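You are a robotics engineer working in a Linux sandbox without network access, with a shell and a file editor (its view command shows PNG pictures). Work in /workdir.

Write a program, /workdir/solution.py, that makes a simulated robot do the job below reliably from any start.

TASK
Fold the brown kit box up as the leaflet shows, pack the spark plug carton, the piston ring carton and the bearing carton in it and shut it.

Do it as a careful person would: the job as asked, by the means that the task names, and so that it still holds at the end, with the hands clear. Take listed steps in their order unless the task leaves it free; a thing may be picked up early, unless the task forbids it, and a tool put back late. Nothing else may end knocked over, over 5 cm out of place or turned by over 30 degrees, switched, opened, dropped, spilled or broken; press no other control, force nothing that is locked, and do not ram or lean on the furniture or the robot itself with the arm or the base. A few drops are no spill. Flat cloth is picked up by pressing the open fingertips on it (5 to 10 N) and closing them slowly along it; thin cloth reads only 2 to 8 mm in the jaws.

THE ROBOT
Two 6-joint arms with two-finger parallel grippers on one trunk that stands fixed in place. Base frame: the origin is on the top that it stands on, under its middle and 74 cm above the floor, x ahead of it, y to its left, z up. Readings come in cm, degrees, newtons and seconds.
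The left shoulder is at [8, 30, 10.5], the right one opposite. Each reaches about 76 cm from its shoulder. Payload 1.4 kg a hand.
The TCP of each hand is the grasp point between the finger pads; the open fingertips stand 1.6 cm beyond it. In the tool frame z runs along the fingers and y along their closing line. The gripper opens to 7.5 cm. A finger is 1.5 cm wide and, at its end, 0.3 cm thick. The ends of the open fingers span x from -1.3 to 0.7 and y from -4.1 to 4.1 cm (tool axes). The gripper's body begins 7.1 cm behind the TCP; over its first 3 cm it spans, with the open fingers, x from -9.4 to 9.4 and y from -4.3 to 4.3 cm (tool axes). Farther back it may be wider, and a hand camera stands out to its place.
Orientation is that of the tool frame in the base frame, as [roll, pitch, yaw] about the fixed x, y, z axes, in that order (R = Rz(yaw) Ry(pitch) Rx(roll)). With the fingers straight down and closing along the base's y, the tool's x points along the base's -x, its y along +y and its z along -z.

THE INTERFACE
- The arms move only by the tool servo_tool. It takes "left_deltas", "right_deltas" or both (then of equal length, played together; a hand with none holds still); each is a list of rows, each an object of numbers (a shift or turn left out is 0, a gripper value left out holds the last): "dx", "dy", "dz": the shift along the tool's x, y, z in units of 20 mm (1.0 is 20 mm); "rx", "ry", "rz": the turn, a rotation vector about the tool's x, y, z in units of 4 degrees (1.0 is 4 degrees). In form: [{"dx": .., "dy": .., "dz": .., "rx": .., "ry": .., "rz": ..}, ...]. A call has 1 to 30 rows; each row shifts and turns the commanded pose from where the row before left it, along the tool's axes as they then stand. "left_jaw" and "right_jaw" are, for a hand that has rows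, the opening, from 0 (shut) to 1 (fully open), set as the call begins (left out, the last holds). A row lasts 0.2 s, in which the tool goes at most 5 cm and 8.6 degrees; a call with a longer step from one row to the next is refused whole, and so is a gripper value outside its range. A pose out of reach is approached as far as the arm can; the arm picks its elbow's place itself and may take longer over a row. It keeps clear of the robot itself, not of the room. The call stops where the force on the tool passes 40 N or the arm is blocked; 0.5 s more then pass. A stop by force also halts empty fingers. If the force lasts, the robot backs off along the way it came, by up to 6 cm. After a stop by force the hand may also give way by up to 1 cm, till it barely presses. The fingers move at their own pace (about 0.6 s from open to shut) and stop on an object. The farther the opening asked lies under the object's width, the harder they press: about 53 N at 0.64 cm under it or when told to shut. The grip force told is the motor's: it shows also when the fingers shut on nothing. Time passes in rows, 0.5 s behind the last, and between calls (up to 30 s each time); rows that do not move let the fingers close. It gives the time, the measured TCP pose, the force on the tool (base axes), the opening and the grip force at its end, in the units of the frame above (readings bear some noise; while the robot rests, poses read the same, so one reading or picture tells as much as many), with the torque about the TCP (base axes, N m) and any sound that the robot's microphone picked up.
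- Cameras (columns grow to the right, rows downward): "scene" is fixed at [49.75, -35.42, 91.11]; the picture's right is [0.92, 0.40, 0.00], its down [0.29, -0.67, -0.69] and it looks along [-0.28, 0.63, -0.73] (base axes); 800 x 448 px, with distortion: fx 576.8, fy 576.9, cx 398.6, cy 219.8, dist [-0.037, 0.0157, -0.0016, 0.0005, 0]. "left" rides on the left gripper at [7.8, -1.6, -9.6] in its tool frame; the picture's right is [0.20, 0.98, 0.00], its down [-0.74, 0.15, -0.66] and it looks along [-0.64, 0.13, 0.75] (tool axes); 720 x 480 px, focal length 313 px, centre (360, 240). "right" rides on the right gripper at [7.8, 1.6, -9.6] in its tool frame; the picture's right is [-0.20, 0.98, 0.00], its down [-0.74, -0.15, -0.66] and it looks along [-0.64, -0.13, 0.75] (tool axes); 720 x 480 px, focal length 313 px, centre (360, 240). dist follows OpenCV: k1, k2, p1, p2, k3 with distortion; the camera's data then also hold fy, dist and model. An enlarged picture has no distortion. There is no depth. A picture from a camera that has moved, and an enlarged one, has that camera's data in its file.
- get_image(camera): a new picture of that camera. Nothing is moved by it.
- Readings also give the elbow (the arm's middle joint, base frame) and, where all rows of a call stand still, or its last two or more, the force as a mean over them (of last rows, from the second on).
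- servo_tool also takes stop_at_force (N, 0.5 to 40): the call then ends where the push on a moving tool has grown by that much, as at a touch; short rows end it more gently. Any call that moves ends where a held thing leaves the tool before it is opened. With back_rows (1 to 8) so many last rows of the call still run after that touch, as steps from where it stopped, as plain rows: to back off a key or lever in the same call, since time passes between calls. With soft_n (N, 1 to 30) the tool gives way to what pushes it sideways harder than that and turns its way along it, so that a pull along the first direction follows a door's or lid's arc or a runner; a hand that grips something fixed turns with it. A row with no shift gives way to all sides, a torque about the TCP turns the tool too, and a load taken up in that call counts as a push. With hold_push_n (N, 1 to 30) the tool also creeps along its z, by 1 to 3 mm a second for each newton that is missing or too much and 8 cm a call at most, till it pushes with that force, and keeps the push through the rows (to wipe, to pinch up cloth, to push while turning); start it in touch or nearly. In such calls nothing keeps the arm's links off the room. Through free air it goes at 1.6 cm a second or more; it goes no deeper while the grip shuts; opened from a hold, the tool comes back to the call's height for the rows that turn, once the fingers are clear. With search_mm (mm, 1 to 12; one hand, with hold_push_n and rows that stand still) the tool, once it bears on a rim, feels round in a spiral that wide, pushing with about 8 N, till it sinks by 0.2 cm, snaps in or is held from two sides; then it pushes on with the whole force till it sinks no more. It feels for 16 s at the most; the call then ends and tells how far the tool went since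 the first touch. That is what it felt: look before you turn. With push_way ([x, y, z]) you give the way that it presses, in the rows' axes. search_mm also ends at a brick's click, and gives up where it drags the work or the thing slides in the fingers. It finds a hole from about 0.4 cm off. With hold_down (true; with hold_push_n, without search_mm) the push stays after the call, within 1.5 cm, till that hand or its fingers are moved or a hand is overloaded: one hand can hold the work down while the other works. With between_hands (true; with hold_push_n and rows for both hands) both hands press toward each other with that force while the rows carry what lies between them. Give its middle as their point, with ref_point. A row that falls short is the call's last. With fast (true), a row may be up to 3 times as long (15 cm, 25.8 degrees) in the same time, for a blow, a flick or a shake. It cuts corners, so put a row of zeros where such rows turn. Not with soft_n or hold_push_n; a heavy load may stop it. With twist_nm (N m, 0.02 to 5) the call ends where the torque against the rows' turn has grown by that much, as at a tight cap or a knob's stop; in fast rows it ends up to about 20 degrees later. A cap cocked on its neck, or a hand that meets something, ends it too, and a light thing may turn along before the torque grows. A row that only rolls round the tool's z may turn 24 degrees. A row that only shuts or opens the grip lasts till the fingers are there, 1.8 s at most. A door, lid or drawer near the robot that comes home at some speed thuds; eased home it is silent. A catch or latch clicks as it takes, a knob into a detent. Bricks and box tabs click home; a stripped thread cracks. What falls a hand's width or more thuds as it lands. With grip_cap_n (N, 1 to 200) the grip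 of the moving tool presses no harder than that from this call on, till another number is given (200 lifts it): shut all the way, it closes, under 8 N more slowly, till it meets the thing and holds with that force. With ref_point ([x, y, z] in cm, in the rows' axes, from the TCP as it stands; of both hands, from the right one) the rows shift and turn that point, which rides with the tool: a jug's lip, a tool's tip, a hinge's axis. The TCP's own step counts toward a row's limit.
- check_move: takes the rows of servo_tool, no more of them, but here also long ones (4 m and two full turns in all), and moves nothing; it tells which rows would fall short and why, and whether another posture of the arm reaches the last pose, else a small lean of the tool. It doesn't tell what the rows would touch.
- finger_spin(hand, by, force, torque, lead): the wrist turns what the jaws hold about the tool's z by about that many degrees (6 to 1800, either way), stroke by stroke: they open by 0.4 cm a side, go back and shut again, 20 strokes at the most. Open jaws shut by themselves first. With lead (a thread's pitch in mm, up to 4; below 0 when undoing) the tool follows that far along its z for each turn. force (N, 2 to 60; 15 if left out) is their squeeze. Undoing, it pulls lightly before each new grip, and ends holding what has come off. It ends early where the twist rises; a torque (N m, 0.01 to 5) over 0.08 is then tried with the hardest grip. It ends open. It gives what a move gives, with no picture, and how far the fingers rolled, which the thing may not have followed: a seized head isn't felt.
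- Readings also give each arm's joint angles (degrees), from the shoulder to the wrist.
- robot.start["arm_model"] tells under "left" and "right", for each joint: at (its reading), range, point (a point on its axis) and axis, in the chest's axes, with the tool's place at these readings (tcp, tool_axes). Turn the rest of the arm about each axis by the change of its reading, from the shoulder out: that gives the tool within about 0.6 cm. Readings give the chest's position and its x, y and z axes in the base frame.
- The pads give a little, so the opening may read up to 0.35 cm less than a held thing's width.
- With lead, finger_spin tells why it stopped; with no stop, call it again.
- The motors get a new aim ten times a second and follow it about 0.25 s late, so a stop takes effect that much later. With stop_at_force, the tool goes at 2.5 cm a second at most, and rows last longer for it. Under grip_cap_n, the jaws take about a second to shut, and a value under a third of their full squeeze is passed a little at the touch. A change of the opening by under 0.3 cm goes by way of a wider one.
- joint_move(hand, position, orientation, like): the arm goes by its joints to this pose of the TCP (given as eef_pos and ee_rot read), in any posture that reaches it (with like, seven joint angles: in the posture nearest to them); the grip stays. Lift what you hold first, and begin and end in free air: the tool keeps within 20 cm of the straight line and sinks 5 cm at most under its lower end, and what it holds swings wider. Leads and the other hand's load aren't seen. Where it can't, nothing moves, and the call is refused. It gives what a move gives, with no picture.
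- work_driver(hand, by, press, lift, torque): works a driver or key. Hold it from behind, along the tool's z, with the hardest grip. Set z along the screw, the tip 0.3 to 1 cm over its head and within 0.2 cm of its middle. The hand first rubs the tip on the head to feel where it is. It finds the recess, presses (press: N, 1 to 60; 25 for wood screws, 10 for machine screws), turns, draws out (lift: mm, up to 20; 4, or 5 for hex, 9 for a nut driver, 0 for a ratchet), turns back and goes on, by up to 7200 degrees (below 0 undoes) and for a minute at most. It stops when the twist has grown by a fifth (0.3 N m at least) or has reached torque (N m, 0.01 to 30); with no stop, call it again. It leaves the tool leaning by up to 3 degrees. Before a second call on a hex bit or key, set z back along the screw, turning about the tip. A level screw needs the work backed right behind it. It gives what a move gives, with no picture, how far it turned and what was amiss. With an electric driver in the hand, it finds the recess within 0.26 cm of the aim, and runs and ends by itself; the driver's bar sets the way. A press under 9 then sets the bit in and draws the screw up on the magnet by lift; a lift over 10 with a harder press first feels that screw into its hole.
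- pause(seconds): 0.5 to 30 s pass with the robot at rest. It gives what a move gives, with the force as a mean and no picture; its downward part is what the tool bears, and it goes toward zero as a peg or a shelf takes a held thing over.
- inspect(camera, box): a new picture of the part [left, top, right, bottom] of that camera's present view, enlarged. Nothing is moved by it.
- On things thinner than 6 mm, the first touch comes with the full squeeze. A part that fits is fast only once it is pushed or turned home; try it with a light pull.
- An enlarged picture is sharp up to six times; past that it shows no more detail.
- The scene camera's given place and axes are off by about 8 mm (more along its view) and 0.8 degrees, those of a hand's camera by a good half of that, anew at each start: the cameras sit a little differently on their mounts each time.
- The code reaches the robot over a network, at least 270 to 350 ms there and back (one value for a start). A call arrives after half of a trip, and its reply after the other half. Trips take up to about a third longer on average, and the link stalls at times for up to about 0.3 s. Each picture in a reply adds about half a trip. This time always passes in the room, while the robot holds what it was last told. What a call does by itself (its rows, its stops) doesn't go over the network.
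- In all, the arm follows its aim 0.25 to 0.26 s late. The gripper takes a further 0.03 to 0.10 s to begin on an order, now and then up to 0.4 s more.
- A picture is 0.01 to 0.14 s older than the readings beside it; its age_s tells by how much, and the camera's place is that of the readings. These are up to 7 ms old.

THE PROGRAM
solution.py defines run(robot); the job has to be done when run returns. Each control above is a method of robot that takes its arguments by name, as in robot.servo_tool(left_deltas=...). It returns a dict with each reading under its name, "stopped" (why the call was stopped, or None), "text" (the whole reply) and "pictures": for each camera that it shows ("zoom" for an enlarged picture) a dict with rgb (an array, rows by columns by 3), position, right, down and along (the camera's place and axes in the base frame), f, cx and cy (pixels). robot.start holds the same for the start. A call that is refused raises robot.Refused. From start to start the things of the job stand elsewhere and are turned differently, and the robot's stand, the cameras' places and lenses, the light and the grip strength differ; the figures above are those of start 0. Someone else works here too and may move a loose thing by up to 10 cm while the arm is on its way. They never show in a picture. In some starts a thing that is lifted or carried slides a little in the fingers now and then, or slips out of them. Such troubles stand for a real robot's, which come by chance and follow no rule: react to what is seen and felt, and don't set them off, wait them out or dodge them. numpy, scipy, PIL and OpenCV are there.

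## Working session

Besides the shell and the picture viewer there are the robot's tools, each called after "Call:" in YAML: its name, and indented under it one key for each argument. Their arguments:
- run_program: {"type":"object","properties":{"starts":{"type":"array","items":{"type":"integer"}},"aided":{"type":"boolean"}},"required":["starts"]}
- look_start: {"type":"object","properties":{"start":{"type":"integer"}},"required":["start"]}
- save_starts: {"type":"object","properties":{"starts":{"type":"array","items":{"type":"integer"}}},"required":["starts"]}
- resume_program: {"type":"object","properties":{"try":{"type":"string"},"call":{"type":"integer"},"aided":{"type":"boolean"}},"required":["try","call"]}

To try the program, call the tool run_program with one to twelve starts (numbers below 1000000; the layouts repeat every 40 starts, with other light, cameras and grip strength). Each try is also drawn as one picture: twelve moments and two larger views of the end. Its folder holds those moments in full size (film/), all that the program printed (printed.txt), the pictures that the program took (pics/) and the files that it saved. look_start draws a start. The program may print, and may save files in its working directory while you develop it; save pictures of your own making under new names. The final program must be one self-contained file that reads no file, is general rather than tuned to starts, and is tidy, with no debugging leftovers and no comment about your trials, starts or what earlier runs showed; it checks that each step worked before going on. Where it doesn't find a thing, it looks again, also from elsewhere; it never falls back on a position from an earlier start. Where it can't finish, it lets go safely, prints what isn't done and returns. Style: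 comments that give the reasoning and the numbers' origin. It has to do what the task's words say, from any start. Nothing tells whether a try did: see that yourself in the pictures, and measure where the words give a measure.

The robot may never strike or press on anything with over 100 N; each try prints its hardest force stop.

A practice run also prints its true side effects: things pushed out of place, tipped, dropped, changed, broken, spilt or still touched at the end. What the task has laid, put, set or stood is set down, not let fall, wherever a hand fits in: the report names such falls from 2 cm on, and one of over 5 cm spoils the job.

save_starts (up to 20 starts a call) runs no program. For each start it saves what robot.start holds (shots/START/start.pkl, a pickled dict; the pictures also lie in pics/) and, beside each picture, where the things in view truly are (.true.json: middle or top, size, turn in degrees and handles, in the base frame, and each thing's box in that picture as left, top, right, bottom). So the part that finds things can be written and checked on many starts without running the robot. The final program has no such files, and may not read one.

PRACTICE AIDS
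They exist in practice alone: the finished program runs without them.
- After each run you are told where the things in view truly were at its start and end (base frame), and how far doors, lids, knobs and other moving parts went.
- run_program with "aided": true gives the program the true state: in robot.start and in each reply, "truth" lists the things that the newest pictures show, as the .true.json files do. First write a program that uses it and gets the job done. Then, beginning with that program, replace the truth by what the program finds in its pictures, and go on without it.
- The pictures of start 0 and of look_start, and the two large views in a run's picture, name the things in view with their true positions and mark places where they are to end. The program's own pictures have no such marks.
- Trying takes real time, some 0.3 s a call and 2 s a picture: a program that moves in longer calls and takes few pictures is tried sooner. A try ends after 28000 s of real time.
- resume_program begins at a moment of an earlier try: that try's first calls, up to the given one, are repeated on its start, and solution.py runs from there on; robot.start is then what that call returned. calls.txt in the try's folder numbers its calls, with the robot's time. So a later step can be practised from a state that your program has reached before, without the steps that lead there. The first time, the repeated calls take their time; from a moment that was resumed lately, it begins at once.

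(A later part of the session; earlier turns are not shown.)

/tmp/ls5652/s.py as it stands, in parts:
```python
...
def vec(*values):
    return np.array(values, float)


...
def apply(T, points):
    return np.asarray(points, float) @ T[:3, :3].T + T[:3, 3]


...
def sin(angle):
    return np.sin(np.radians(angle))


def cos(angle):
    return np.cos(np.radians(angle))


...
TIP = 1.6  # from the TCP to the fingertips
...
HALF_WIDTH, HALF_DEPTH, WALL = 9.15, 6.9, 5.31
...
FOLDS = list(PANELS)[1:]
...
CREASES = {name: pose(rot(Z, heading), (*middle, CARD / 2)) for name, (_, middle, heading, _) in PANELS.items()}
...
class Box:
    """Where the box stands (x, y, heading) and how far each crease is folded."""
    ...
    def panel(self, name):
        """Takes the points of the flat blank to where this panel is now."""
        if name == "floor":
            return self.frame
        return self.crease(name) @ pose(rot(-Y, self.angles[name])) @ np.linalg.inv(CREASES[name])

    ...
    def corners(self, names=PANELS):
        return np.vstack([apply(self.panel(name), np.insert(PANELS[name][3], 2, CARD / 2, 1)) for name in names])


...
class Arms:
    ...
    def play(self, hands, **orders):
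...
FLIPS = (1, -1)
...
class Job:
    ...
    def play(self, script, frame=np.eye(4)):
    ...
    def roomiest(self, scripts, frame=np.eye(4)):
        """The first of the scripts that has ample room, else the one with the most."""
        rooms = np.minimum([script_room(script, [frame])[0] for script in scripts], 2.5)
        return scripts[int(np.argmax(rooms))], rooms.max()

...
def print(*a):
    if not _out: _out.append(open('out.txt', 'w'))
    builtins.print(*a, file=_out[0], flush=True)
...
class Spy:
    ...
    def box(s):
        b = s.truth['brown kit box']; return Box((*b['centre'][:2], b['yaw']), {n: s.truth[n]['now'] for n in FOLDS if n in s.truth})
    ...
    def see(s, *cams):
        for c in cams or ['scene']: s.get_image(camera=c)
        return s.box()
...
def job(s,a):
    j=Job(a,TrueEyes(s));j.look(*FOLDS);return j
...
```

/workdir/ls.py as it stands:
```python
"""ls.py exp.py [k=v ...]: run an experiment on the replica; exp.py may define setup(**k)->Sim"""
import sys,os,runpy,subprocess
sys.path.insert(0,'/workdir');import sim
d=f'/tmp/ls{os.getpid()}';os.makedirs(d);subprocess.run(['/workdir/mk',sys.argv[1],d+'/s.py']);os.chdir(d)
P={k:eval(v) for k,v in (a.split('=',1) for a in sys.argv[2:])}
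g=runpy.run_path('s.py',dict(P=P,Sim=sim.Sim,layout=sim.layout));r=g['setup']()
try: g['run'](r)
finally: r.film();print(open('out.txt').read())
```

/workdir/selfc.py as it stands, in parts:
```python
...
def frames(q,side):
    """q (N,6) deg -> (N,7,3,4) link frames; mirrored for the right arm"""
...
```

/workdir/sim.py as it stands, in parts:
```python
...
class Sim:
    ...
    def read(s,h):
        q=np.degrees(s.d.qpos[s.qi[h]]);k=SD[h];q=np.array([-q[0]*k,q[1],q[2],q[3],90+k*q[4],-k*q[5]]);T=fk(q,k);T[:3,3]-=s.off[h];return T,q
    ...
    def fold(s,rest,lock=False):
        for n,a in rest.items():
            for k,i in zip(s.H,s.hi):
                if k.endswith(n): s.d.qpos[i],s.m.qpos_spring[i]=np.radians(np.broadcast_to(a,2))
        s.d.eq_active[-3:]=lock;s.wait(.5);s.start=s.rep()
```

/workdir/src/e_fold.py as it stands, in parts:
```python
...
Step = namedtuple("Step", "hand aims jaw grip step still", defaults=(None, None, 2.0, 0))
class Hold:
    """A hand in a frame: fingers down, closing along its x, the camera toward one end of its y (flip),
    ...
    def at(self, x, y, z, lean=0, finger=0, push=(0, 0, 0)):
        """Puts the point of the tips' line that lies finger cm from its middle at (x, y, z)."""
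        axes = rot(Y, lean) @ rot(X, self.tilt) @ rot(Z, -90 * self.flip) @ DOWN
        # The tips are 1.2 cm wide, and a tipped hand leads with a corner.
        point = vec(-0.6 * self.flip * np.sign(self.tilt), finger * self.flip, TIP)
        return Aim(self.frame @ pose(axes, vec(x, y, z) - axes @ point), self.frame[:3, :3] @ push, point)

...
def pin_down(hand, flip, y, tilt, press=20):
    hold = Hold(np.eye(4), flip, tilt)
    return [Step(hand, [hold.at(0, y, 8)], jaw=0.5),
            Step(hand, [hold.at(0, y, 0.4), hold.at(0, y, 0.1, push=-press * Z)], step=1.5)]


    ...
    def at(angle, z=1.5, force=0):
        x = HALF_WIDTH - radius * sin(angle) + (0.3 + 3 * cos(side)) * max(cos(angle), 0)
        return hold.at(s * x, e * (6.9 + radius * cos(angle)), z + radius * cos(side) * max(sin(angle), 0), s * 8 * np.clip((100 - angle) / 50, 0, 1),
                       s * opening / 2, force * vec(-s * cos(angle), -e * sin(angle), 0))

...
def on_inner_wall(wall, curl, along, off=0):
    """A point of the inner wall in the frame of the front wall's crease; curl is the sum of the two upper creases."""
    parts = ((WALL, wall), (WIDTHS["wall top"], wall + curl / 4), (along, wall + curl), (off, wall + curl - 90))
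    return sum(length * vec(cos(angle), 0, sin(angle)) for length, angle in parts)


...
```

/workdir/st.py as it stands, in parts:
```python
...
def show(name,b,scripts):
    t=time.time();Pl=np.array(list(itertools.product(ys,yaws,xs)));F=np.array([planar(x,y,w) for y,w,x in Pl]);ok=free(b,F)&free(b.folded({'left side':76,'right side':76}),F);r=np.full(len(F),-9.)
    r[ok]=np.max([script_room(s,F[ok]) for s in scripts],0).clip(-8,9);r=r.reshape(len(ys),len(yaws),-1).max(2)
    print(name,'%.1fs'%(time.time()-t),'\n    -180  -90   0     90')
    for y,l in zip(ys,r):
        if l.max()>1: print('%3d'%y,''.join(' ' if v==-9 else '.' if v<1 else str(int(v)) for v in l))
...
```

```bash
cd /workdir && cat sim.py x/roll.py x/r8.py x/r9.py; cat runs/038_start15/out.txt
```

```text
"""local replica: python3 sim.py START [solution.py]"""
import mujoco,numpy as np,json,glob,sys,os,runpy,cv2,pickle,collections
from scipy.spatial.transform import Rotation as Rot
from kin import ik,fk
import plan
S=lambda *a:' '.join('%.6f'%(v/100) for v in np.ravel(a))
SD={'left':1,'right':-1}
def model(box,tray,mu=.8,mf=1.,kc=.02):
    meshes=[];H={}
    def prism(name,P,o):
        P=np.array(P,float)-o
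        if len(P)==2: return f'<geom name="{name}" class="card" type="box" pos="{S(*P.mean(0),0)}" size="{S(*abs(P[1]-P[0])/2,.15)}"/>'
        meshes.append(f'<mesh name="{name}" vertex="{S([[*p,z] for p in P for z in(-.15,.15)])}"/>');return f'<geom name="{name}" class="card" type="mesh" mesh="{name}"/>'
    def panel(name,o,po,axis,P,length,kids=''):
        H[name]=length
        return f'<body name="{name}" pos="{S(o[0]-po[0],o[1]-po[1],0)}"><joint name="{name}" axis="{axis}" stiffness="{kc*length}" damping="{.0004*length}" armature="{3e-6*length}" frictionloss="{.0014*length}" solimpfriction=".999 .9999 .001" solreffriction=".004 1" range="-90 178"/>{prism(name,P,o)}{kids}</body>'
    b=prism('base',[(-9.15,-6.9),(9.15,6.9)],(0,0));wings=''
    for n,s in(('left',-1),('right',1)):
        o=(9.15*s,0)
        ears=''.join(panel(f'{n} {m} ear',(9.15*s,6.57*t),o,f'{t} 0 0',np.array([(10,6.57),(9.4,7.3),(9.4,12.55),(13.25,12.55),(14.3,10.55),(14.3,6.57)])*(s,t),4.9) for m,t in(('front',-1),('back',1)))
        b+=panel(n+' side',o,(0,0),f'0 {-s} 0',[(9.15*s,-6.57),(14.46*s,6.57)],13.1,ears)
        wings+=panel(n+' lid wing',(8.68*s,18),(0,12.22),f'0 {-s} 0',np.array([(8.7,12.9),(10.3,13.7),(11.7,15.2),(13.2,17.8),(13.2,22.55),(8.7,24.3)])*(s,1),11.4)
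    b+=panel('front wall',(0,-6.9),(0,0),'-1 0 0',[(-9.25,-6.9),(9.25,-12.21)],18.4,panel('wall top',(0,-12.21),(0,-6.9),'-1 0 0',[(-8.85,-12.21),(8.85,-12.88)],17.7,panel('inner wall',(0,-12.88),(0,-12.21),'-1 0 0',[(-8.82,-12.88),(8.82,-12.88),(8.55,-17.95),(-8.55,-17.95)],7.)))
    b+=panel('back wall',(0,6.9),(0,0),'1 0 0',[(-9.15,6.9),(9.15,12.22)],18.3,panel('lid',(0,12.22),(0,6.9),'1 0 0',[(-8.68,12.22),(8.68,25.02)],17.6,wings+panel('lid flap',(0,25.02),(0,12.22),'1 0 0',[(-8.2,25.02),(8.2,25.02),(7.05,29.5),(-7.05,29.5)],16.4)))
    w=f'<body name="base" pos="{S(box[0],box[1],.15)}" euler="0 0 {box[2]}"><freejoint name="base"/>{b}</body>'
    rim=''.join(f'<geom type="box" pos="{S(x,y,.5)}" size="{S(a,c,.5)}" mass=".02" rgba=".2 .2 .2 1"/>' for x,y,a,c in((6.35,0,.15,12.5),(-6.35,0,.15,12.5),(0,12.35,6.5,.15),(0,-12.35,6.5,.15)))
    w+=f'<body name="spares tray" pos="{S(tray[0],tray[1],0)}" euler="0 0 {tray[2]}"><freejoint/><geom type="box" pos="0 0 .002" size=".065 .125 .002" mass=".1" rgba=".2 .2 .2 1"/>{rim}</body>'
    a=np.radians(tray[2])
    for n,y,sz,c in(('spark plug',8.2,(8.6,2.2,2.2),'1 1 0'),('piston ring',.4,(5.6,5.6,1.7),'0 0 1'),('bearing',-8,(4.4,3.4,2),'0 1 0')):
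        w+=f'<body name="{n} carton" pos="{S(tray[0]-y*np.sin(a),tray[1]+y*np.cos(a),.4+sz[2]/2)}" euler="0 0 {tray[2]}"><freejoint/><geom type="box" size="{S(np.array(sz)/2)}" mass=".06" rgba="{c} 1"/></body>'
    eq=act=''
    for k in(1,-1): meshes.append(f'<mesh name="f{k}" vertex="{S([(x,k*y,1.6-z) for x,t,z in((.6,.3,0),(-.6,.3,0),(.7,1.7,5.6),(-5.6,1,5.6),(-2,2,5.6),(.7,2.2,8.7),(-6.5,2.2,8.7)) for y in(0,t)])}"/>')
    for h,s in SD.items():
        def link(i,pos,ax,m,com,fr,kids):
            sp=''.join(f'<geom class="arm" size="{S(p[3])}" pos="{S(p[:3]*(1,s,1)+((4.4,0,16.6) if i==6 else 0))}"/>' for p in plan.P[plan.L==i] if not(i==6 and p[2]>-6))
            return f'<body name="{h}{i}" pos="{S(pos)}" gravcomp="1"><joint name="{h}{i}" axis="{ax}" armature="{.032 if i<4 else .002}" frictionloss="{fr}" damping="{5 if i<4 else 1.5}" solimpfriction=".99 .999 .001"/><inertial pos="{S(com)}" mass="{m}" diaginertia=".001 .001 .001"/>{sp}{kids}</body>'
        f=''.join(f'<body name="{h} finger{k}" pos=".044 0 .166" gravcomp="1"><joint name="{h}f{k}" type="slide" axis="0 {k} 0" range="0 .0375" armature="1" damping="30" solreflimit=".005 1"/><geom class="arm" type="mesh" mesh="f{k}" mass=".07" priority="2" friction="{mf} .003" condim="4" rgba=".3 .3 .35 1"/></body>' for k in(1,-1))
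        e=np.radians(13.76)
        w+=link(1,(6,30*s,10.5),'0 0 1',.3,(0,0,0),.45,link(2,(2,0,0),'0 1 0',1.4,(0,0,13),.7,link(3,(0,0,26.4),'0 1 0',1,(-5,0,12),.8,link(4,(-25.23*np.sin(e),0,25.23*np.cos(e)),'0 1 0',.45,(-4,0,6),.1,link(5,(0,0,7.4),'-1 0 0',.4,(0,0,1),.06,link(6,(0,0,0),'0 0 1',.6,(0,0,7),.05,f))))))
        eq+=f'<joint joint1="{h}f1" joint2="{h}f-1" solref=".004 1" solimp=".99 .999 .001"/>'
        act+=''.join(f'<position joint="{h}{i}" kp="{80 if i<4 else 10}"/>' for i in range(1,7))+f'<position joint="{h}f1" kp="30000" kv="300" forcerange="-80 80"/>'
    eq+=''.join(f'<joint name="{n}" joint1="{n}" polycoef="1.5708 0 0 0 0" active="false" solref=".005 1" solimp=".99 .999 .001"/>' for n in('front wall','wall top','inner wall'))
    xml=f'''<mujoco><option timestep=".002" cone="elliptic" impratio="10" integrator="implicitfast" noslip_iterations="2"><flag multiccd="enable"/></option><default><geom friction=".4" solref=".005 1" solimp=".98 .999 .001" contype="1" conaffinity="3"/><default class="card"><geom density="200" friction="{mu}" rgba=".8 .6 .35 1"/></default><default class="arm"><geom contype="2" conaffinity="0" rgba=".7 .7 .8 1"/></default></default>
<asset>{''.join(meshes)}</asset><worldbody><geom type="plane" size="1 1 1" priority="1" rgba=".5 .55 .5 1"/><geom class="arm" type="cylinder" size=".022 .3" pos="0 0 .31"/>{w}</worldbody><equality>{eq}</equality><actuator>{act}</actuator></mujoco>'''
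    return mujoco.MjModel.from_xml_string(xml),list(H)
def layout(n):
    T={}
    for f in glob.glob(f'/workdir/shots/{n%40}/pics/*.true.json'):
        for t in json.load(open(f))['things']: T[t['name']]=t
    g=lambda k:(*T[k]['centre'][:2],T[k]['yaw']) if k in T else (25,45,0)
    return g('brown kit box'),g('spares tray')
class Sim:
    class Refused(Exception):pass
    def __init__(s,box,tray,err=0,seed=0,**k):
        s.m,s.H=model(box,tray,**k);m=s.m;s.d=d=mujoco.MjData(m);s.hi=np.array([m.joint(n).qposadr[0] for n in s.H]);s.rng=np.random.default_rng(seed)
        s.qi={h:[m.joint(f'{h}{i}').qposadr[0] for i in range(1,7)] for h in SD};s.ci={'left':0,'right':7};s.cmd={};s.jaw={h:1 for h in SD}
        s.off={h:s.rng.normal(0,1,3)*err*(1,1,.6) if 0 else s.rng.normal(0,1,3)*err*np.array([1,1,.6]) for h in SD}
        for h in SD:
            s.cmd[h]=fk(np.array([.5,25.3,76.8,78.6,89.6,.6]),SD[h]);d.qpos[s.qi[h]]=d.ctrl[s.ci[h]:s.ci[h]+6]=s.toq(s.cmd[h],h)
            d.joint(h+'f1').qpos=d.joint(h+'f-1').qpos=d.ctrl[s.ci[h]+6]=.0375
        s.frames=[];s.touch=collections.Counter();s.snd='';s.worst=9;s.wait(.1);s.start=s.rep()
    def toq(s,T,h):
        T=T.copy();T[:3,3]+=s.off[h];q=np.radians(ik(T,SD[h])[0]);k=SD[h];return np.array([-q[0]*k,q[1],q[2],q[3],k*(q[4]-np.pi/2),-k*q[5]])
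    def read(s,h):
        q=np.degrees(s.d.qpos[s.qi[h]]);k=SD[h];q=np.array([-q[0]*k,q[1],q[2],q[3],90+k*q[4],-k*q[5]]);T=fk(q,k);T[:3,3]-=s.off[h];return T,q
    def wait(s,t,goal={}):
        m,d=s.m,s.d;n=max(1,round(t/.02));c0=d.ctrl.copy()
        for i in range(n):
            for h in SD:
                c=s.ci[h]
                if h in goal: d.ctrl[c:c+6]=c0[c:c+6]+(goal[h]-c0[c:c+6])*(i+1)/n
                x=d.joint(h+'f1').qpos[0];lim=m.actuator_forcerange[c+6,1]/30000+.0012
                d.ctrl[c+6]=np.clip(d.ctrl[c+6]+np.clip((s.jaw[h]*.0375 if s.jaw[h] else -.003)-d.ctrl[c+6],-.0012,.0012),x-lim,x+lim)
            mujoco.mj_step(m,d,10)
            a=np.degrees(d.qpos[s.hi]);r=np.degrees(m.qpos_spring[s.hi])
            tg=a*(.44+.0011*a)-4.5;r=r+np.maximum(np.minimum(a-14,tg)-r,0)*.01
            m.qpos_spring[s.hi]=np.radians(np.clip(r,np.minimum(a-14,.88*tg),a+16))
            if not d.eq_active[-1]:
                g=lambda n:np.degrees(d.joint(n).qpos[0]);f,t,w=g('front wall'),g('wall top'),g('inner wall')
                if f>83 and f+t+w>264 and t>75: d.eq_active[-3:]=1;s.snd='\nsound: click'
            if i%5==4:
                for j,c in enumerate(d.contact):
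                    f=np.zeros(6);mujoco.mj_contactForce(m,d,j,f);a,b=sorted(m.body(m.geom_bodyid[g]).name for g in c.geom)
                    if (a[-1].isdigit() and 'finger' not in a or b[-1].isdigit() and 'finger' not in b) and f[0]>.05: s.touch[a,b]=max(s.touch[a,b],round(float(f[0]),1))
    def contacts(s):
        m,d=s.m,s.d;o=collections.Counter()
        for j,c in enumerate(d.contact):
            f=np.zeros(6);mujoco.mj_contactForce(m,d,j,f);o['/'.join(sorted(m.body(m.geom_bodyid[g]).name for g in c.geom))]+=f[0]
        return {k:round(float(v),1) for k,v in o.items() if v>.3 and 'world' not in k and 'tray' not in k}
    def rep(s,text=''):
        m,d=s.m,s.d;r=dict(stopped=None,clock=d.time,pictures={},truth=[])
        if s.touch: text+='\nARM TOUCH '+str(dict(s.touch));s.touch.clear()
        r['text']='clock'+text+s.snd;s.snd=''
        for h in SD:
            T,q=s.read(h);jp,jr=np.zeros((2,3,m.nv));mujoco.mj_jac(m,d,jp,jr,T[:3,3]/100,m.body(h+'6').id);dof=[m.joint(f'{h}{i}').dofadr[0] for i in range(1,7)];c=s.ci[h]
            F=-np.linalg.solve(np.r_[jp,jr][:,dof].T,d.actuator_force[c:c+6])
            r.update({h+'_eef_pos':T[:3,3].round(2).tolist(),h+'_ee_rot':Rot.from_matrix(T[:3,:3]).as_euler('xyz',degrees=True).round(1).tolist(),h+'_contact_force':F[:3].round(1).tolist(),h+'_ft_torque':F[3:].round(2).tolist(),h+'_opening':round(float(d.joint(h+'f1').qpos[0])*200,2),h+'_grasp_force':round(abs(float(d.actuator_force[c+6]))/2,1),h+'_joint angles':np.insert(q,2,0).tolist()})
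        for n in['base','spares tray','spark plug carton','piston ring carton','bearing carton']:
            R=d.body(n).xmat.reshape(3,3);r['truth'].append(dict(name=n.replace('base','brown kit box'),centre=(d.body(n).xpos*100).round(1).tolist(),yaw=round(float(np.degrees(np.arctan2(R[1,0],R[0,0])))),tilt=round(float(np.degrees(np.arccos(min(1,R[2,2])))))))
        r['truth']+=[dict(name='brown kit box '+n,now=round(float(np.degrees(d.qpos[i])),1)) for n,i in zip(s.H,s.hi)]
        return r
    def servo_tool(s,**k):
        hs=[h for h in SD if h+'_deltas' in k];s.wait(.15);text='';worst=(.5,'')
        for h in hs:
            s.jaw[h]=k.get(h+'_jaw',s.jaw[h])
            if 'grip_cap_n' in k: s.m.actuator_forcerange[s.ci[h]+6]=np.array([-2,2])*min(42,k['grip_cap_n'])
        assert len(k[hs[0]+'_deltas'])<=30
        for i in range(len(k[hs[0]+'_deltas'])):
            for h in hs:
                r=k[h+'_deltas'][i];D=np.eye(4);D[:3,3]=[2*r.get(a,0) for a in('dx','dy','dz')];v=[4*r.get(a,0) for a in('rx','ry','rz')];D[:3,:3]=Rot.from_rotvec(v,degrees=True).as_matrix()
                if np.linalg.norm(v)>8.6 or np.linalg.norm(D[:3,3])>5: raise s.Refused('row too long')
                s.cmd[h]=s.cmd[h]@D;mg,q=plan.margins([s.cmd[h]],SD[h]);ap=plan.apart([s.cmd['left']],[s.cmd['right']])[0]
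                worst=min(worst,(min(mg.min(),ap),f'\nTIGHT {h} row {i} q{q[0].round()} joint,reach,own {mg[0].round(1)} apart {ap:.1f}'))
                if mg[0,:2].min()<0: text='\n'+h+' hand out of reach'
            if text:
                for h in hs: s.cmd[h]=s.read(h)[0]
                break
            s.wait(.2,{h:s.toq(s.cmd[h],h) for h in hs})
        s.wait(.25);r=s.rep(text+worst[1]);s.wait(.15);return r
    def pause(s,seconds): s.wait(min(seconds,2));return s.rep()
    def get_image(s,camera): s.wait(.2);return dict(s.rep(),pictures={camera:None})
    def check_move(s,**k): return dict(text='every row is in reach')
    def snap(s,label='',az=-30,el=20,dist=55,at=(0,0,5),fov=38):
        """view in the box frame: az 0 looks from +x"""
        m,d=s.m,s.d;R=d.body('base').xmat.reshape(3,3);yaw=np.arctan2(R[1,0],R[0,0]);a,e=np.radians(az)+yaw,np.radians(el);w,h=320,240
        u=-np.array([np.cos(a)*np.cos(e),np.sin(a)*np.cos(e),np.sin(e)]);p=d.body('base').xpos+Rot.from_euler('z',yaw).apply(at)/100-u*dist/100
        rt=np.cross(u,[0,0,1]);rt/=np.linalg.norm(rt);dn=np.cross(u,rt);f=w/2/np.tan(np.radians(fov/2));xx,yy=np.meshgrid(np.arange(w)-w/2,np.arange(h)-h/2)
        V=(u+xx[...,None]*rt/f+yy[...,None]*dn/f).reshape(-1,3);g=np.zeros(w*h,'i4');D=np.zeros(w*h);N=np.zeros(w*h*3)
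        for i in range(m.ngeom): n=m.body(m.geom_bodyid[i]).name;m.geom_group[i]=3 if n[-1] in'12345' and 'finger' not in n or m.geom_type[i]==5 else 0
        mujoco.mj_multiRay(m,d,p,V.ravel(),np.array([1,1,1,0,0,0],'u1'),1,-1,g,D,N,w*h,10)
        im=(m.geom_rgba[g,2::-1]*(.55+.45*N.reshape(-1,3)@(-u*.4+rt*.45+[0,0,.7]))[:,None]*255).clip(0,255).reshape(h,w,3).astype('u1');g=g.reshape(h,w)
        im[1:][g[1:]!=g[:-1]]=0;im[:,1:][g[:,1:]!=g[:,:-1]]=0;im=np.ascontiguousarray(im);cv2.putText(im,label,(3,14),0,.45,(0,255,255),1);s.frames.append(im)
    def film(s):
        F=s.frames
        if F: F=F+[F[0]*0]*(-len(F)%4);cv2.imwrite('/workdir/v/a.png',np.vstack([np.hstack(F[i:i+4]) for i in range(0,len(F),4)]))
    def fold(s,rest,lock=False):
        for n,a in rest.items():
            for k,i in zip(s.H,s.hi):
                if k.endswith(n): s.d.qpos[i],s.m.qpos_spring[i]=np.radians(np.broadcast_to(a,2))
        s.d.eq_active[-3:]=lock;s.wait(.5);s.start=s.rep()
def setup():
    r=Sim((26,-4,3),(30,60,0),err=P.get('err',0),seed=P.get('seed',0),mu=P.get('mu',.8),kc=P.get('kc',.02));r.fold({'side':(88,84),'ear':(84,80),'front wall':(26,22),'wall top':(5,2),'inner wall':(20,16)});return r
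def exp(s,a):
    j=job(s,a);j.eyes.verbose=1;j.eyes.view=dict(az=-4,el=10,at=(0,-8,5),dist=38,c=1);b=j.box.at((0,0,0))
    sc,room=j.roomiest([pin_down('left',f,4,-35,25)+roll(b,'right',f2) for f in FLIPS for f2 in FLIPS],j.box.frame);print(room);j.play(sc,j.box.frame)
    b=s.see();print('RES',*['ok'] if 'click' in a.heard else ['%.0f'%b.angles[n] for n in('front wall','wall top','inner wall','left side')])
    if s.local: del s.r.frames[:4]
def setup():
    r=Sim((26.5,-7.4,19),(28.5,48,18));r.fold({'side':(89,85),'ear':-20});return r
def exp(s,a):
    j=job(s,a);j.eyes.verbose=0
    def setw(n,v): j.work(lambda b:[set_wall(b,n,v,*w) for w in choices(HANDS,FLIPS,(0,20,-20,35,-35))]);j.look(n)
    for n in('left back ear','right back ear','left front ear','right front ear'): j.fold_ear(n)
    j.work(lambda b:[pinch_up(b,'inner wall',h,f,0,2.2*f) for f in FLIPS for h in HANDS]);j.look('inner wall','wall top')
    for n in('left side','right side'): setw(n,94)
    def scripts(b): return [pin_down('left',f,5,-t,25)+lead_front(b,'right',f2,0)+roll(b.folded({'front wall':28,'wall top':3,'inner wall':14}),'right',f2) for f in FLIPS for f2 in FLIPS for t in(35,)]
    k=[0]
    def note(st):
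        j.eyes.h=st.hand
        if st.hand=='left': k[0]=1
        elif k[0]:
            k[0]+=1
            if k[0]>10: s.see('left');s.say('st','right')
    j.eyes.note=note
    j.work(scripts);j.look('inner wall','wall top')
def exp(s,a):
    j=job(s,a);k=[1];j.park=lambda h:0
    def note(st):
        k[0]+=1
        if k[0]>4: s.see('left');s.say('st','right')
    j.eyes.note=note;b=j.box.at((0,0,0))
    sc,room=j.roomiest([lead_front(b,'right',f2,0)+roll(b.folded({'front wall':28,'wall top':6,'inner wall':22}),'right',f2) for f2 in FLIPS],j.box.frame)
    j.play(sc,j.box.frame);j.look('inner wall','wall top');s.zoom(apply(j.box.frame,(0,0,4)),18,'z')
3 look | [24.5,-5.8,0.1] 2.0  lfe=84 lbe=82 iw=24 rs=90 fw=8 wt=6 ls=89 rbe=83 rfe=86 
8 st r c[0.2,-9.6,8.0] r[0.2,-10.3,8.1] F[-1.5,-2.7,-2.7] o0.23 | [24.5,-5.8,0.8] 1.0 5 iw=34 wt=12 bw=6 lbe=82 fw=50 rbe=83 rfe=87 lfe=85 ls=87 rs=90 
10 st r c[0.0,-14.0,5.2] r[0.0,-13.6,5.5] F[-0.3,5.5,-3.4] o0.23 | [24.5,-5.8,0.7] 2.0 5 iw=15 wt=4 bw=5 lbe=82 fw=25 rbe=83 rfe=87 ls=87 lfe=85 rs=90 
12 st r c[0.0,-13.9,5.2] r[0.0,-13.4,5.4] F[-0.6,0.7,-0.0] o3.02 | [24.5,-5.9,0.1] 2.0  iw=20 wt=7 lbe=82 fw=24 rbe=83 rfe=86 ls=87 lfe=85 rs=90 
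14 st r c[0.0,-16.9,8.8] r[0.1,-16.9,9.1] F[-0.7,1.0,-0.4] o3.02 | [24.5,-5.9,0.1] 2.0  lbe=82 iw=20 rbe=83 wt=7 ls=87 rs=90 fw=24 lfe=85 rfe=86 
16 st r c[0.0,-17.3,8.5] r[0.1,-17.4,8.8] F[-0.5,-0.4,-0.2] o0.7 | [24.5,-5.9,0.1] 2.0  lbe=82 iw=20 rbe=83 wt=7 ls=87 rs=90 fw=24 lfe=85 rfe=86 
18 st r c[-0.1,-9.9,8.5] r[0.2,-10.4,8.4] F[1.3,-1.3,-0.2] o0.0 | [24.5,-5.9,0.1] 2.0  iw=32 wt=11 lbe=82 rbe=83 fw=54 rfe=87 ls=87 lfe=85 rs=89 
20 st r c[-0.1,-11.1,6.6] r[0.1,-11.4,6.7] F[-0.6,-0.5,2.0] o4.84 | [24.5,-5.9,0.1] 2.0  iw=38 wt=13 lbe=82 fw=54 rbe=83 rfe=87 lfe=85 ls=86 rs=89 
22 st r c[-0.2,-7.1,3.7] r[0.3,-6.4,4.9] F[-1.1,-0.5,3.3] o4.84 | [24.5,-5.9,0.1] 2.0  wt=21 iw=79 fw=80 lbe=82 rfe=89 rbe=83 lfe=88 ls=86 rs=89 
24 st r c[0.0,-6.1,3.2] r[0.3,-5.7,4.1] F[-0.8,-2.0,2.7] o4.84 | [24.5,-5.9,0.1] 2.0  wt=20 iw=91 fw=90 lbe=82 rfe=90 rbe=83 lfe=90 ls=86 rs=89 
26 st r c[0.5,-4.8,2.5] r[0.3,-5.7,3.3] F[-1.2,-3.8,3.4] o3.04 | [24.5,-5.9,0.1] 2.0  iw=120 wt=18 fw=90 lbe=82 rfe=90 lfe=90 rbe=83 ls=86 rs=89 
28 st r c[0.8,-4.3,2.1] r[0.3,-6.4,3.2] F[-0.7,-6.8,6.3] o1.55 | [24.5,-5.8,0.1] 2.0  wt=40 iw=126 fw=90 lbe=82 rfe=90 lfe=90 rbe=83 ls=87 rs=89 
30 st r c[0.0,-6.6,2.4] r[0.5,-6.2,3.1] F[1.9,2.8,1.1] o3.04 | [24.5,-5.8,0.1] 2.0  iw=112 wt=31 fw=88 lbe=82 rfe=90 lfe=89 rbe=83 ls=87 rs=89 
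32 st r c[0.0,-6.6,8.6] r[0.2,-6.9,9.0] F[-0.6,-0.8,-1.2] o3.02 | [24.5,-5.8,0.1] 2.0  iw=70 lbe=82 wt=20 rbe=83 fw=50 rfe=86 lfe=85 ls=87 rs=89 
33 look | [24.5,-5.8,0.1] 2.0  lfe=85 lbe=82 iw=70 rs=89 fw=50 wt=20 ls=87 rbe=83 rfe=86 
clock 470.6
```

View /workdir/start0/pics/000_scene.png

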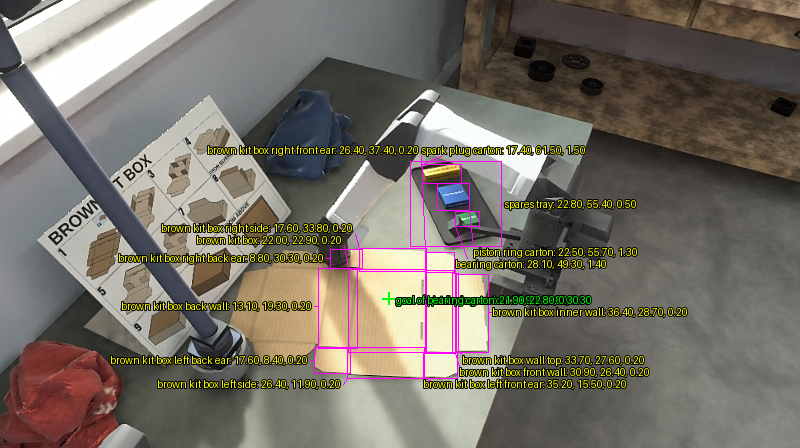

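```bash
cd /workdir && ls v runs/038_start15 runs/038_start15/pics | head -80; cat shots/15/pics/000_scene.true.json | head -c 5000
```

```text
runs/038_start15:
calls.txt
film
film.png
log.pkl
out.txt
pics
printed.txt
solution.py
z.png

runs/038_start15/pics:
242_scene.json
242_scene.png
243_scene.json
243_scene.png
244_left.json
244_left.png
245_right.json
245_right.png
250_left.json
250_left.png
252_left.json
252_left.png
254_left.json
254_left.png
256_left.json
256_left.png
258_left.json
258_left.png
261_left.json
261_left.png
263_left.json
263_left.png
265_left.json
265_left.png
267_left.json
267_left.png
269_left.json
269_left.png
271_left.json
271_left.png
273_left.json
273_left.png
275_left.json
275_left.png
276_scene.json
276_scene.png
277_zoom.json
277_zoom.png

v:
a.png
b.png
m0.png
m16.png
m24.png
m32.png
m8.png
{"time_s": 0.0, "things": [{"name": "brown kit box", "centre": [27.0, -10.2, 0.2], "size": [18.3, 13.8, 0.3], "yaw": 138.0, "tilt": 0, "foot_top_z": [0.0, 0.3], "box": [296, 190, 380, 273]}, {"name": "spark plug carton", "centre": [29.8, 34.4, 1.5], "size": [8.6, 2.2, 2.2], "yaw": 13.0, "tilt": 0, "foot_top_z": [0.4, 2.6], "box": [495, 241, 510, 274]}, {"name": "brown kit box inside", "top": [26.8, -10.3, 0.3], "size": [15.6, 10.1], "yaw": 138.0}, {"name": "piston ring carton", "centre": [31.6, 26.9, 1.3], "size": [5.6, 5.6, 1.7], "yaw": 13.0, "tilt": 0, "foot_top_z": [0.4, 2.1], "box": [462, 250, 486, 274]}, {"name": "bearing carton", "centre": [33.6, 18.7, 1.4], "size": [4.4, 3.4, 2.0], "yaw": 13.0, "tilt": 0, "foot_top_z": [0.4, 2.4], "box": [435, 257, 451, 275]}, {"name": "spares tray", "centre": [31.7, 26.5, 0.5], "size": [13.0, 25.0, 1.0], "yaw": 13.0, "tilt": 0, "foot_top_z": [0.0, 1.0], "box": [423, 232, 515, 292]}, {"name": "brown kit box left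 back ear", "centre": [29.3, -25.2, 0.2], "handles": [[27.0, -26.2, 0.2]], "moves": "turns", "axis": [-0.74, 0.67, 0.0], "pivot": [31.3, -23.1, 0.2], "now": 0.0, "shut_open": [90.0, 0.0], "box": [272, 221, 296, 248]}, {"name": "brown kit box left side", "centre": [35.7, -18.2, 0.2], "moves": "turns", "axis": [-0.67, -0.74, 0.0], "pivot": [33.7, -16.4, 0.2], "now": -0.0, "shut_open": [90.0, 0.0], "box": [282, 236, 329, 285]}, {"name": "brown kit box left lid wing", "centre": [22.1, -31.4, 0.2], "handles": [[22.6, -33.5, 0.2]], "moves": "turns", "axis": [-0.67, -0.74, 0.0], "pivot": [20.9, -29.9, 0.2], "now": 0.0, "shut_open": [90.0, 0.0], "box": [249, 187, 284, 220]}, {"name": "brown kit box left front ear", "centre": [42.1, -11.1, 0.2], "handles": [[42.8, -8.7, 0.2]], "moves": "turns", "axis": [0.74, -0.67, 0.0], "pivot": [40.2, -13.3, 0.2], "now": -0.0, "shut_open": [90.0, 0.0], "box": [315, 273, 342, 299]}, {"name": "brown kit box back wall", "centre": [20.5, -17.3, 0.2], "moves": "turns", "axis": [-0.74, 0.67, 0.0], "pivot": [22.3, -15.3, 0.2], "now": -0.0, "shut_open": [90.0, 0.0], "box": [284, 177, 346, 235]}, {"name": "brown kit box lid", "centre": [14.4, -24.0, 0.2], "moves": "turns", "axis": [-0.74, 0.67, 0.0], "pivot": [18.8, -19.3, 0.2], "now": 0.0, "shut_open": [90.0, 0.0], "box": [255, 144, 333, 219]}, {"name": "brown kit box front wall", "centre": [33.4, -3.1, 0.2], "moves": "turns", "axis": [0.74, -0.67, 0.0], "pivot": [31.6, -5.1, 0.2], "now": -0.0, "shut_open": [90.0, 0.0], "box": [330, 227, 394, 288]}, {"name": "brown kit box inner wall", "centre": [37.4, 1.3, 0.2], "handles": [[38.6, 2.6, 0.2]], "moves": "turns", "axis": [0.74, -0.67, 0.0], "pivot": [35.6, -0.7, 0.2], "now": 0.0, "shut_open": [90.0, 0.0], "box": [345, 245, 406, 302]}, {"name": "brown kit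 box right front ear", "centre": [24.6, 4.7, 0.2], "handles": [[26.4, 6.1, 0.2]], "moves": "turns", "axis": [0.74, -0.67, 0.0], "pivot": [22.6, 2.6, 0.2], "now": -0.0, "shut_open": [90.0, 0.0], "box": [381, 215, 405, 242]}, {"name": "brown kit box wall top", "centre": [35.4, -0.9, 0.2], "moves": "turns", "axis": [0.74, -0.67, 0.0], "pivot": [35.2, -1.2, 0.2], "now": -0.0, "shut_open": [90.0, 0.0], "box": [344, 243, 394, 289]}]}
```

```bash
cd /workdir && cat > x/roll2.py <<'E'
def setup():
    r=Sim((26,-4,P.get('yaw',35)),(30,60,0),err=P.get('err',0),seed=P.get('seed',0),mu=P.get('mu',.8),kc=P.get('kc',.02));r.fold({'side':(88,84),'ear':(84,80),'front wall':(26,22),'wall top':(5,2),'inner wall':(20,16)});return r
def roll(box, hand, flip, tilt=0):
    hold, wall, curl = Hold(CREASES["front wall"], flip, tilt), box.angles["front wall"], box.curl()
    w, steep = P.get('w', 4.8), P.get('steep', 45)

    def on(wall, curl, opening, along=P.get('s', 3.0), off=0, extra=0 * Z, lean=None):
        push = (1 + curl / 50) * (off == 0) * vec(-sin(wall + curl), 0, cos(wall + curl))
        lean = np.clip(120 - (wall + curl) / 2, 0, 52) if lean is None else lean
        return hold.at(*on_inner_wall(wall, curl, along, off + 0.2), lean, -opening / 2, push + extra)

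    a=P.get('a',2.0);gap=P.get('gap',1.5)
    opening = (gap + a * sin(steep)) / cos(steep)
    def over(push,opening=opening,up=0):
        return hold.at(-0.5 + a * sin(steep), 0, WALL + 0.5 + up - a * cos(steep), -steep, opening / 2, push)._replace(point=vec(0,opening/2*flip,TIP-a))
    F=vec(-P.get('h', 10), 0, -P.get('v', 28))
    return [Step(hand, [on(wall, curl, 0, 7.5, 1.2)], jaw=0),
            Step(hand, [on(wall, curl, 0, off=1.6), on(max(wall, 38), max(curl, 15), 0), on(max(wall, 52), max(curl, 40), 0)]),
            Step(hand, [on(max(wall, 54), max(curl, 42), w)], jaw=w, step=0.8),
            Step(hand, [on(62, max(curl, 55), w), on(72, max(curl, 80), w), on(82, 100, w), on(88, 120, w, extra=-4 * X)], step=1.5),
            Step(hand, [on(90, 135, opening, extra=-7 * X - 2 * Z,lean=-10)], jaw=opening, grip=200, step=1),
            Step(hand, [over(-6*X,up=.3)]),
            Step(hand, [over(F)],step=1,still=4)]+[
            Step(hand, [over(F,o)],jaw=o,step=.3,still=3) for o in np.linspace(opening,a*sin(steep)/cos(steep)-P.get('more',.6),4)[1:]]+[
            Step(hand, [over(0*X,up=1)], jaw=opening, still=2)]
def exp(s,a):
    j=job(s,a);j.eyes.verbose=1;j.eyes.view=dict(az=-4,el=10,at=(0,-8,5),dist=38,c=1);b=j.box.at((0,0,0))
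    best=[9,0];n0=j.eyes.note
    def note(st):
        n0(st);b=s.box().at((0,0,0));d=np.linalg.norm(apply(b.panel('inner wall'),(0,-18.25,.15))-(0,-6.23,.09))
        if d<best[0]: best[:]=d,b.angles['wall top']
    j.eyes.note=note
    sc,room=j.roomiest([pin_down('left',f,14,-35,25)+roll(b,'right',f2,t) for t in (0,) for f in FLIPS for f2 in FLIPS],j.box.frame);print(room);j.play(sc,j.box.frame)
    b=s.see();print('RES','ok' if 'click' in a.heard else '%.2f/%.0f'%tuple(best))
    if s.local: del s.r.frames[:5]
E
python3 ls.py x/roll2.py | ./fl
```

```text
1 look | [26.0,-4.0,0.1] 35  rs=88 lfe=84 ls=88 iw=20 fw=25 wt=5 rfe=84 
-2.7044952000017175
2  r[0.0,13.6,8.5] F[1.6,-4.0,3.4] o0.5 | [26.0,-4.0,0.1] 35  lfe=84 ls=88 rfe=84 rs=88 iw=20 wt=5 fw=25 {}
  ! 3 [TIGHT left row 14 q[ 65. -17. 158.  31.  94.   8.] joint,reach,own [ 4.3 35.6 -2.9] apart 32.8]
3  r[0.2,14.2,0.6] F[2.3,3.9,35.9] o0.5 | [26.0,-4.1,0.1] 35  lfe=84 ls=88 rfe=84 rs=88 iw=20 wt=5 fw=25 {left finger1/lid: 13.6, left finger-1/lid: 18.0}
  ! 4 [right hand out of reach, TIGHT right row 20 q[ -5.  18. 102.  80.  54. 120.] joint,reach,own [-0.6 14.7 15.1] apart 32.1]
TROUBLE a pose was out of reach
clock 12.120000000000717
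```

View /workdir/v/a.png

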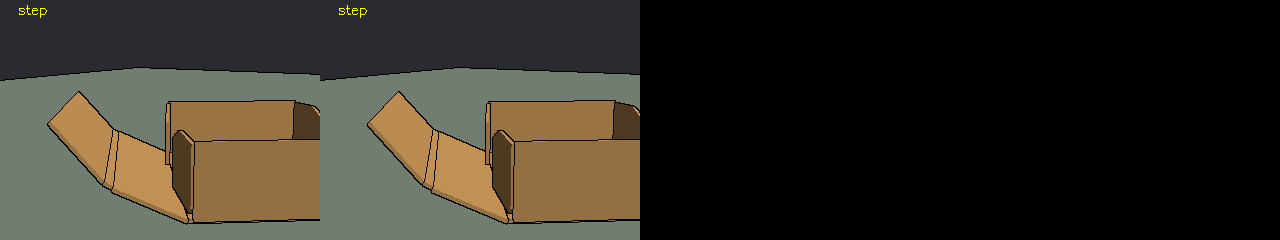

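```bash
cd /workdir && cat st.py
```

```text
import subprocess,sys,time
exec(subprocess.run('cat src/[a-e]_*.py',shell=True,capture_output=True,text=True).stdout)
xs=np.arange(16,33,2);ys=np.arange(-12,41,4);yaws=np.arange(-180,180,15)
def free(b,F):
    c=b.corners();w=np.einsum('fij,nj->fni',F[:,:3,:3],c)+F[:,None,:3,3];ok=(w[...,0].max(1)<44)&(w[...,1].min(1)>-23)&(w[...,1].max(1)<62)&(w[...,0].min(1)>-8)
    up=c[:,2]>.6
    if up.any():
        for p,r in(((0,0),7),((6,30),8),((6,-30),8)): ok&=np.linalg.norm(w[:,up,:2]-p,axis=2).min(1)>r
    return ok
def show(name,b,scripts):
    t=time.time();Pl=np.array(list(itertools.product(ys,yaws,xs)));F=np.array([planar(x,y,w) for y,w,x in Pl]);ok=free(b,F)&free(b.folded({'left side':76,'right side':76}),F);r=np.full(len(F),-9.)
    r[ok]=np.max([script_room(s,F[ok]) for s in scripts],0).clip(-8,9);r=r.reshape(len(ys),len(yaws),-1).max(2)
    print(name,'%.1fs'%(time.time()-t),'\n    -180  -90   0     90')
    for y,l in zip(ys,r):
        if l.max()>1: print('%3d'%y,''.join(' ' if v==-9 else '.' if v<1 else str(int(v)) for v in l))
pr=itertools.product
def why(script,place):
    held={};o=[]
    for n,(h,aims,*_) in enumerate(script):
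        if not aims: continue
        q=postures(aims,[planar(*place)],h)[0];c=ball_centres(q,h);i,j=OWN_PAIRS;own=np.linalg.norm(c[:,i]-c[:,j],axis=2)-BALL_RADIUS[i]-BALL_RADIUS[j]
        jm=np.minimum(q-JOINT_MIN,JOINT_MAX-q)/4;a,k=np.unravel_index(jm.argmin(),jm.shape);o.append((jm.min(),f's{n}.{a} q{k+1}={q[a,k]:.0f}'))
        a,k=np.unravel_index(own.argmin(),own.shape);o.append((own.min(),f's{n}.{a} own{BALLS[i[k],:4].astype(int)}{BALLS[j[k],:4].astype(int)}'))
        by=FAR_LIMIT+3.5+.6*c[...,2]-c[...,0]-BALL_RADIUS;a,k=np.unravel_index(by.argmin(),by.shape);o.append((by.min(),f's{n}.{a} far{c[a,k].round()}'))
        o.append(((q[:,2].min()-14)**2/510,f's{n} stretch'))
        if OTHER[h] in held: o.append((arms_gap({h:q,OTHER[h]:held[OTHER[h]]}).min(),f's{n} gap'))
        held[h]=q[-1]
    print(place,'; '.join('%.1f %s'%v for v in sorted(o)[:4]))
if __name__=='__main__':
    b=Box((0,0,0))
    for n in('left side','right side'):
        show(n,b,[pinch_up(b,n,h,f,t/2,y)+scoop_over(b.folded({n:15}),n,h,f,t,y) for h,f,t,y in pr(HANDS,(1,-1),(0,-20,20),(-3,3))])
    b=b.folded({'left side':76,'right side':76})
    for e,n,h in((-1,'front','right'),(1,'back','left')):
        show(n,b,[pin_down(OTHER[h],f,-13*e,20*e)+wipe_ear(b,f'left {n} ear',h,e,30)+wipe_ear(b,f'right {n} ear',h,e,30) for f in(1,-1)])
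```

```bash
cd /workdir && cat > /tmp/m.py <<'E'
import sys;sys.path.insert(0,'/workdir')
import st
from st import *
P={}
exec(open('x/roll2.py').read())
st.ys=np.arange(-24,25,4)
def free(b,F):
    c=b.corners();w=np.einsum('fij,nj->fni',F[:,:3,:3],c)+F[:,None,:3,3];ok=(w[...,0].max(1)<44)&(w[...,0].min(1)>-8)
    up=c[:,2]>.6
    for p,r in(((0,0),7),((6,30),8),((6,-30),8)): ok&=np.linalg.norm(w[:,up,:2]-p,axis=2).min(1)>r
    return ok
st.free=free
b=Box((0,0,0),{'left side':90,'right side':90,**{n:85 for n in FOLDS if 'ear' in n},'front wall':25,'wall top':5,'inner wall':20})
show('F only',b,[roll(b,'right',f,t) for f in(1,-1) for t in(0,)])
show('F only tilt',b,[roll(b,'right',f,t) for f in(1,-1) for t in(15,-15)])
show('F+pin',b,[pin_down('left',f2,y,-35)+roll(b,'right',f,t) for f in(1,-1) for f2 in(1,-1) for t in(0,) for y in(14,)])
E
python3 /tmp/m.py
```

```text
F only 0.2s 
    -180  -90   0     90
F only tilt 0.2s 
    -180  -90   0     90
-16 ....        2...........
-12 .. .      . 21..........
 -8 ..       ....31.........
 -4 ..        ...22.........
  0 ...       ....3.........
  4 ...        ...11........
  8 ....       ....2........
F+pin 0.4s 
    -180  -90   0     90
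```

```bash
cd /workdir && sed -i '/^show/d' /tmp/m.py && cat >> /tmp/m.py <<'E'
for t in (0,15,-15,25,-25):
  for f in(1,-1):
    print(t,f,end=' ');why(roll(b,'right',f,t),(26,-8,15))
show('F+pin',b,[pin_down('left',f2,y,pt)+roll(b,'right',f,t) for f in(1,-1) for f2 in(1,-1) for t in(15,-15,25,-25) for y in(10,14) for pt in (-35,-20)])
E
python3 /tmp/m.py
```

```text
0 1 (26, -8, 15) -14.8 s3.2 q6=-177; -7.7 s4.0 q6=-149; -6.7 s1.2 q6=145; -5.9 s2.0 q6=142
0 -1 (26, -8, 15) 0.1 s0.0 q4=87; 0.2 s10.0 q4=87; 1.4 s5.0 q4=83; 2.7 s1.1 q4=77
15 1 (26, -8, 15) -15.5 s3.1 q6=180; -10.2 s1.2 q6=159; -8.9 s2.0 q6=154; -7.0 s4.0 q6=-146
15 -1 (26, -8, 15) 3.3 s10.0 q4=75; 3.7 s0.0 q4=73; 4.7 s5.0 q4=69; 5.1 s2.0 own[  6   8  -2 -11][2 0 0 5]
-15 1 (26, -8, 15) -14.0 s3.3 q6=-174; -8.5 s4.0 q6=-152; -4.8 s1.2 q6=137; -4.3 s2.0 q6=135
-15 -1 (26, -8, 15) -2.9 s0.0 q4=100; -2.7 s10.0 q4=99; -1.7 s5.0 q4=95; -0.9 s1.1 q4=92
25 1 (26, -8, 15) -14.8 s3.0 q6=177; -13.7 s1.2 q6=173; -12.1 s2.0 q6=166; -6.6 s4.0 q6=-145
25 -1 (26, -8, 15) 3.8 s2.0 own[  6   8  -2 -11][ 1  1  0 -1]; 3.9 s3.0 own[  6   8  -2 -11][ 1  1  0 -1]; 4.1 s1.1 own[  6   8  -2 -11][ 1  1  0 -1]; 5.2 s0.0 own[  6   8  -2 -11][2 0 0 5]
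-25 1 (26, -8, 15) -15.1 s3.3 q6=-178; -9.2 s4.0 q6=-155; -4.5 s0.0 q4=106; -4.0 s1.2 q6=134
-25 -1 (26, -8, 15) -4.8 s0.0 q4=107; -4.6 s10.0 q4=106; -3.7 s5.0 q4=103; -3.2 s1.1 q4=101
F+pin 4.6s 
    -180  -90   0     90
 -4 ..        .....1........
```

```bash
cd /workdir && sed -i "s/Sim((26,-4,P.get('yaw',35))/Sim((26,-6,P.get('yaw',5))/; s/for t in (0,) for f in FLIPS for f2 in FLIPS/for t in (15,) for f in (1,) for f2 in (-1,)/" x/roll2.py && python3 ls.py x/roll2.py | ./fl | sed 's/left finger-*1.lid: [0-9.]*,* *//g'
```

```text
1 look | [26.0,-6.0,0.1] 5  rs=88 ls=88 wt=5 fw=25 lfe=84 iw=20 rfe=84 
-1.9338492631638111
2  r[-0.0,13.6,8.5] F[4.1,-1.8,3.1] o0.5 | [26.0,-6.0,0.1] 5  lfe=84 ls=88 rfe=84 rs=88 iw=20 wt=5 fw=25 {}
3  r[-0.5,14.0,0.6] F[0.6,2.0,33.7] o0.5 | [26.0,-6.0,0.1] 5  lfe=84 ls=88 rfe=84 rs=88 iw=20 wt=5 fw=25 {}
4  r[0.5,-18.3,7.9] F[1.0,0.6,3.7] o-0.02 | [26.0,-6.0,0.1] 5  lfe=84 ls=88 rfe=84 rs=88 iw=20 wt=5 fw=25 {}
5  r[0.3,-10.7,8.3] F[3.4,-9.1,2.8] o-0.02 | [26.1,-6.0,0.5] 5 3 lfe=84 ls=87 rfe=84 rs=87 iw=46 wt=13 fw=42 bw=3 {iw/A: 2.6, }
6  r[0.3,-11.6,6.4] F[-0.1,-0.4,4.6] o4.8 | [26.0,-6.0,0.5] 5 3 lfe=85 ls=87 rfe=85 rs=87 iw=48 wt=14 fw=44 bw=3 {iw/A: 2.0, }
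7  r[0.4,-5.8,4.8] F[-4.6,-6.7,3.7] o4.8 | [26.1,-6.0,0.1] 5  lfe=98 ls=87 rfe=88 rs=87 iw=83 wt=29 fw=76 {iw/lfe: 7.0, fw/rfe: 0.4, iw/A: 5.4, }
8  r[0.3,-4.0,6.2] F[-4.9,-11.2,13.1] o4.58 | [26.2,-5.9,1.2] 5 9 lfe=116 ls=90 rfe=92 rs=87 iw=98 wt=12 fw=91 bw=9 {fw/lfe: 9.0, iw/lfe: 99.9, back wall/left back ear: 4.9, fw/rfe: 12.7, fw/B: 35.4, iw/A: 50.8, }
  ! 9 [TIGHT right row 4 q[ 59.  34.  90.  80. 127.  58.] joint,reach,own [ 2.  11.   8.2] apart -2.0]
9  r[0.4,-3.8,4.8] F[1.1,9.3,11.6] o4.14 | [26.4,-6.3,0.3] 4 1 lfe=87 ls=88 rfe=86 rs=87 iw=94 wt=23 fw=55 lid=4 bw=-5 {fw/rfe: 6.8, iw/rfe: 10.3, iw/B: 9.4, }
  ! 10 [TIGHT right row 5 q[ 59.  37.  90.  68. 120.  61.] joint,reach,own [ 5.  10.9  8.7] apart -3.1]
10  r[0.5,-1.4,4.0] F[-4.6,8.9,42.6] o4.25 | [26.4,-6.4,0.1] 4  lfe=89 ls=88 rfe=118 rs=91 iw=92 wt=23 fw=77 {base/rfe: 7.7, fw/lfe: 0.4, iw/rfe: 58.9, back wall/right back ear: 14.5, iw/B: 44.0, }
  ! 11 [TIGHT right row 1 q[ 59.  38.  93.  54. 114.  64.] joint,reach,own [ 8.6 11.8 10.2] apart -2.6]
11  r[0.5,-1.7,4.3] F[-1.8,11.1,40.8] o3.34 | [26.5,-6.4,0.1] 4  lfe=89 ls=88 rfe=118 rs=92 iw=92 wt=23 fw=77 {base/rfe: 14.1, base/right back ear: 2.4, iw/rfe: 51.9, back wall/right back ear: 34.6, iw/B: 39.2, }
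  ! 12 [TIGHT right row 0 q[ 59.  37.  93.  54. 114.  63.] joint,reach,own [ 8.4 11.9 10.1] apart -2.6]
12  r[0.5,-2.2,4.6] F[-1.8,10.3,40.3] o2.44 | [26.6,-6.4,0.1] 4  lfe=89 ls=88 rfe=116 rs=92 iw=93 wt=23 fw=76 {base/rfe: 18.2, base/right back ear: 1.4, iw/rfe: 50.5, back wall/right back ear: 47.2, iw/B: 38.4, }
  ! 13 [TIGHT right row 0 q[ 58.  36.  94.  55. 115.  63.] joint,reach,own [ 8.3 12.  10. ] apart -2.4]
13  r[0.6,-2.6,4.8] F[-1.4,9.9,39.9] o1.53 | [26.6,-6.4,0.1] 4  lfe=88 ls=88 rfe=115 rs=92 iw=93 wt=23 fw=75 {base/rfe: 17.2, iw/rfe: 50.5, back wall/right back ear: 49.6, iw/B: 38.0, }
  ! 14 [TIGHT right row 0 q[ 58.  35.  92.  60. 117.  61.] joint,reach,own [ 6.9 11.7  9.7] apart -2.3]
14  r[0.6,-6.0,5.4] F[1.8,2.5,4.1] o4.13 | [26.7,-6.4,0.1] 4  lfe=85 ls=88 rfe=85 rs=88 iw=85 wt=24 fw=38 {iw/B: 1.8, }
RES 5.87/23
clock 30.679999999993875
```

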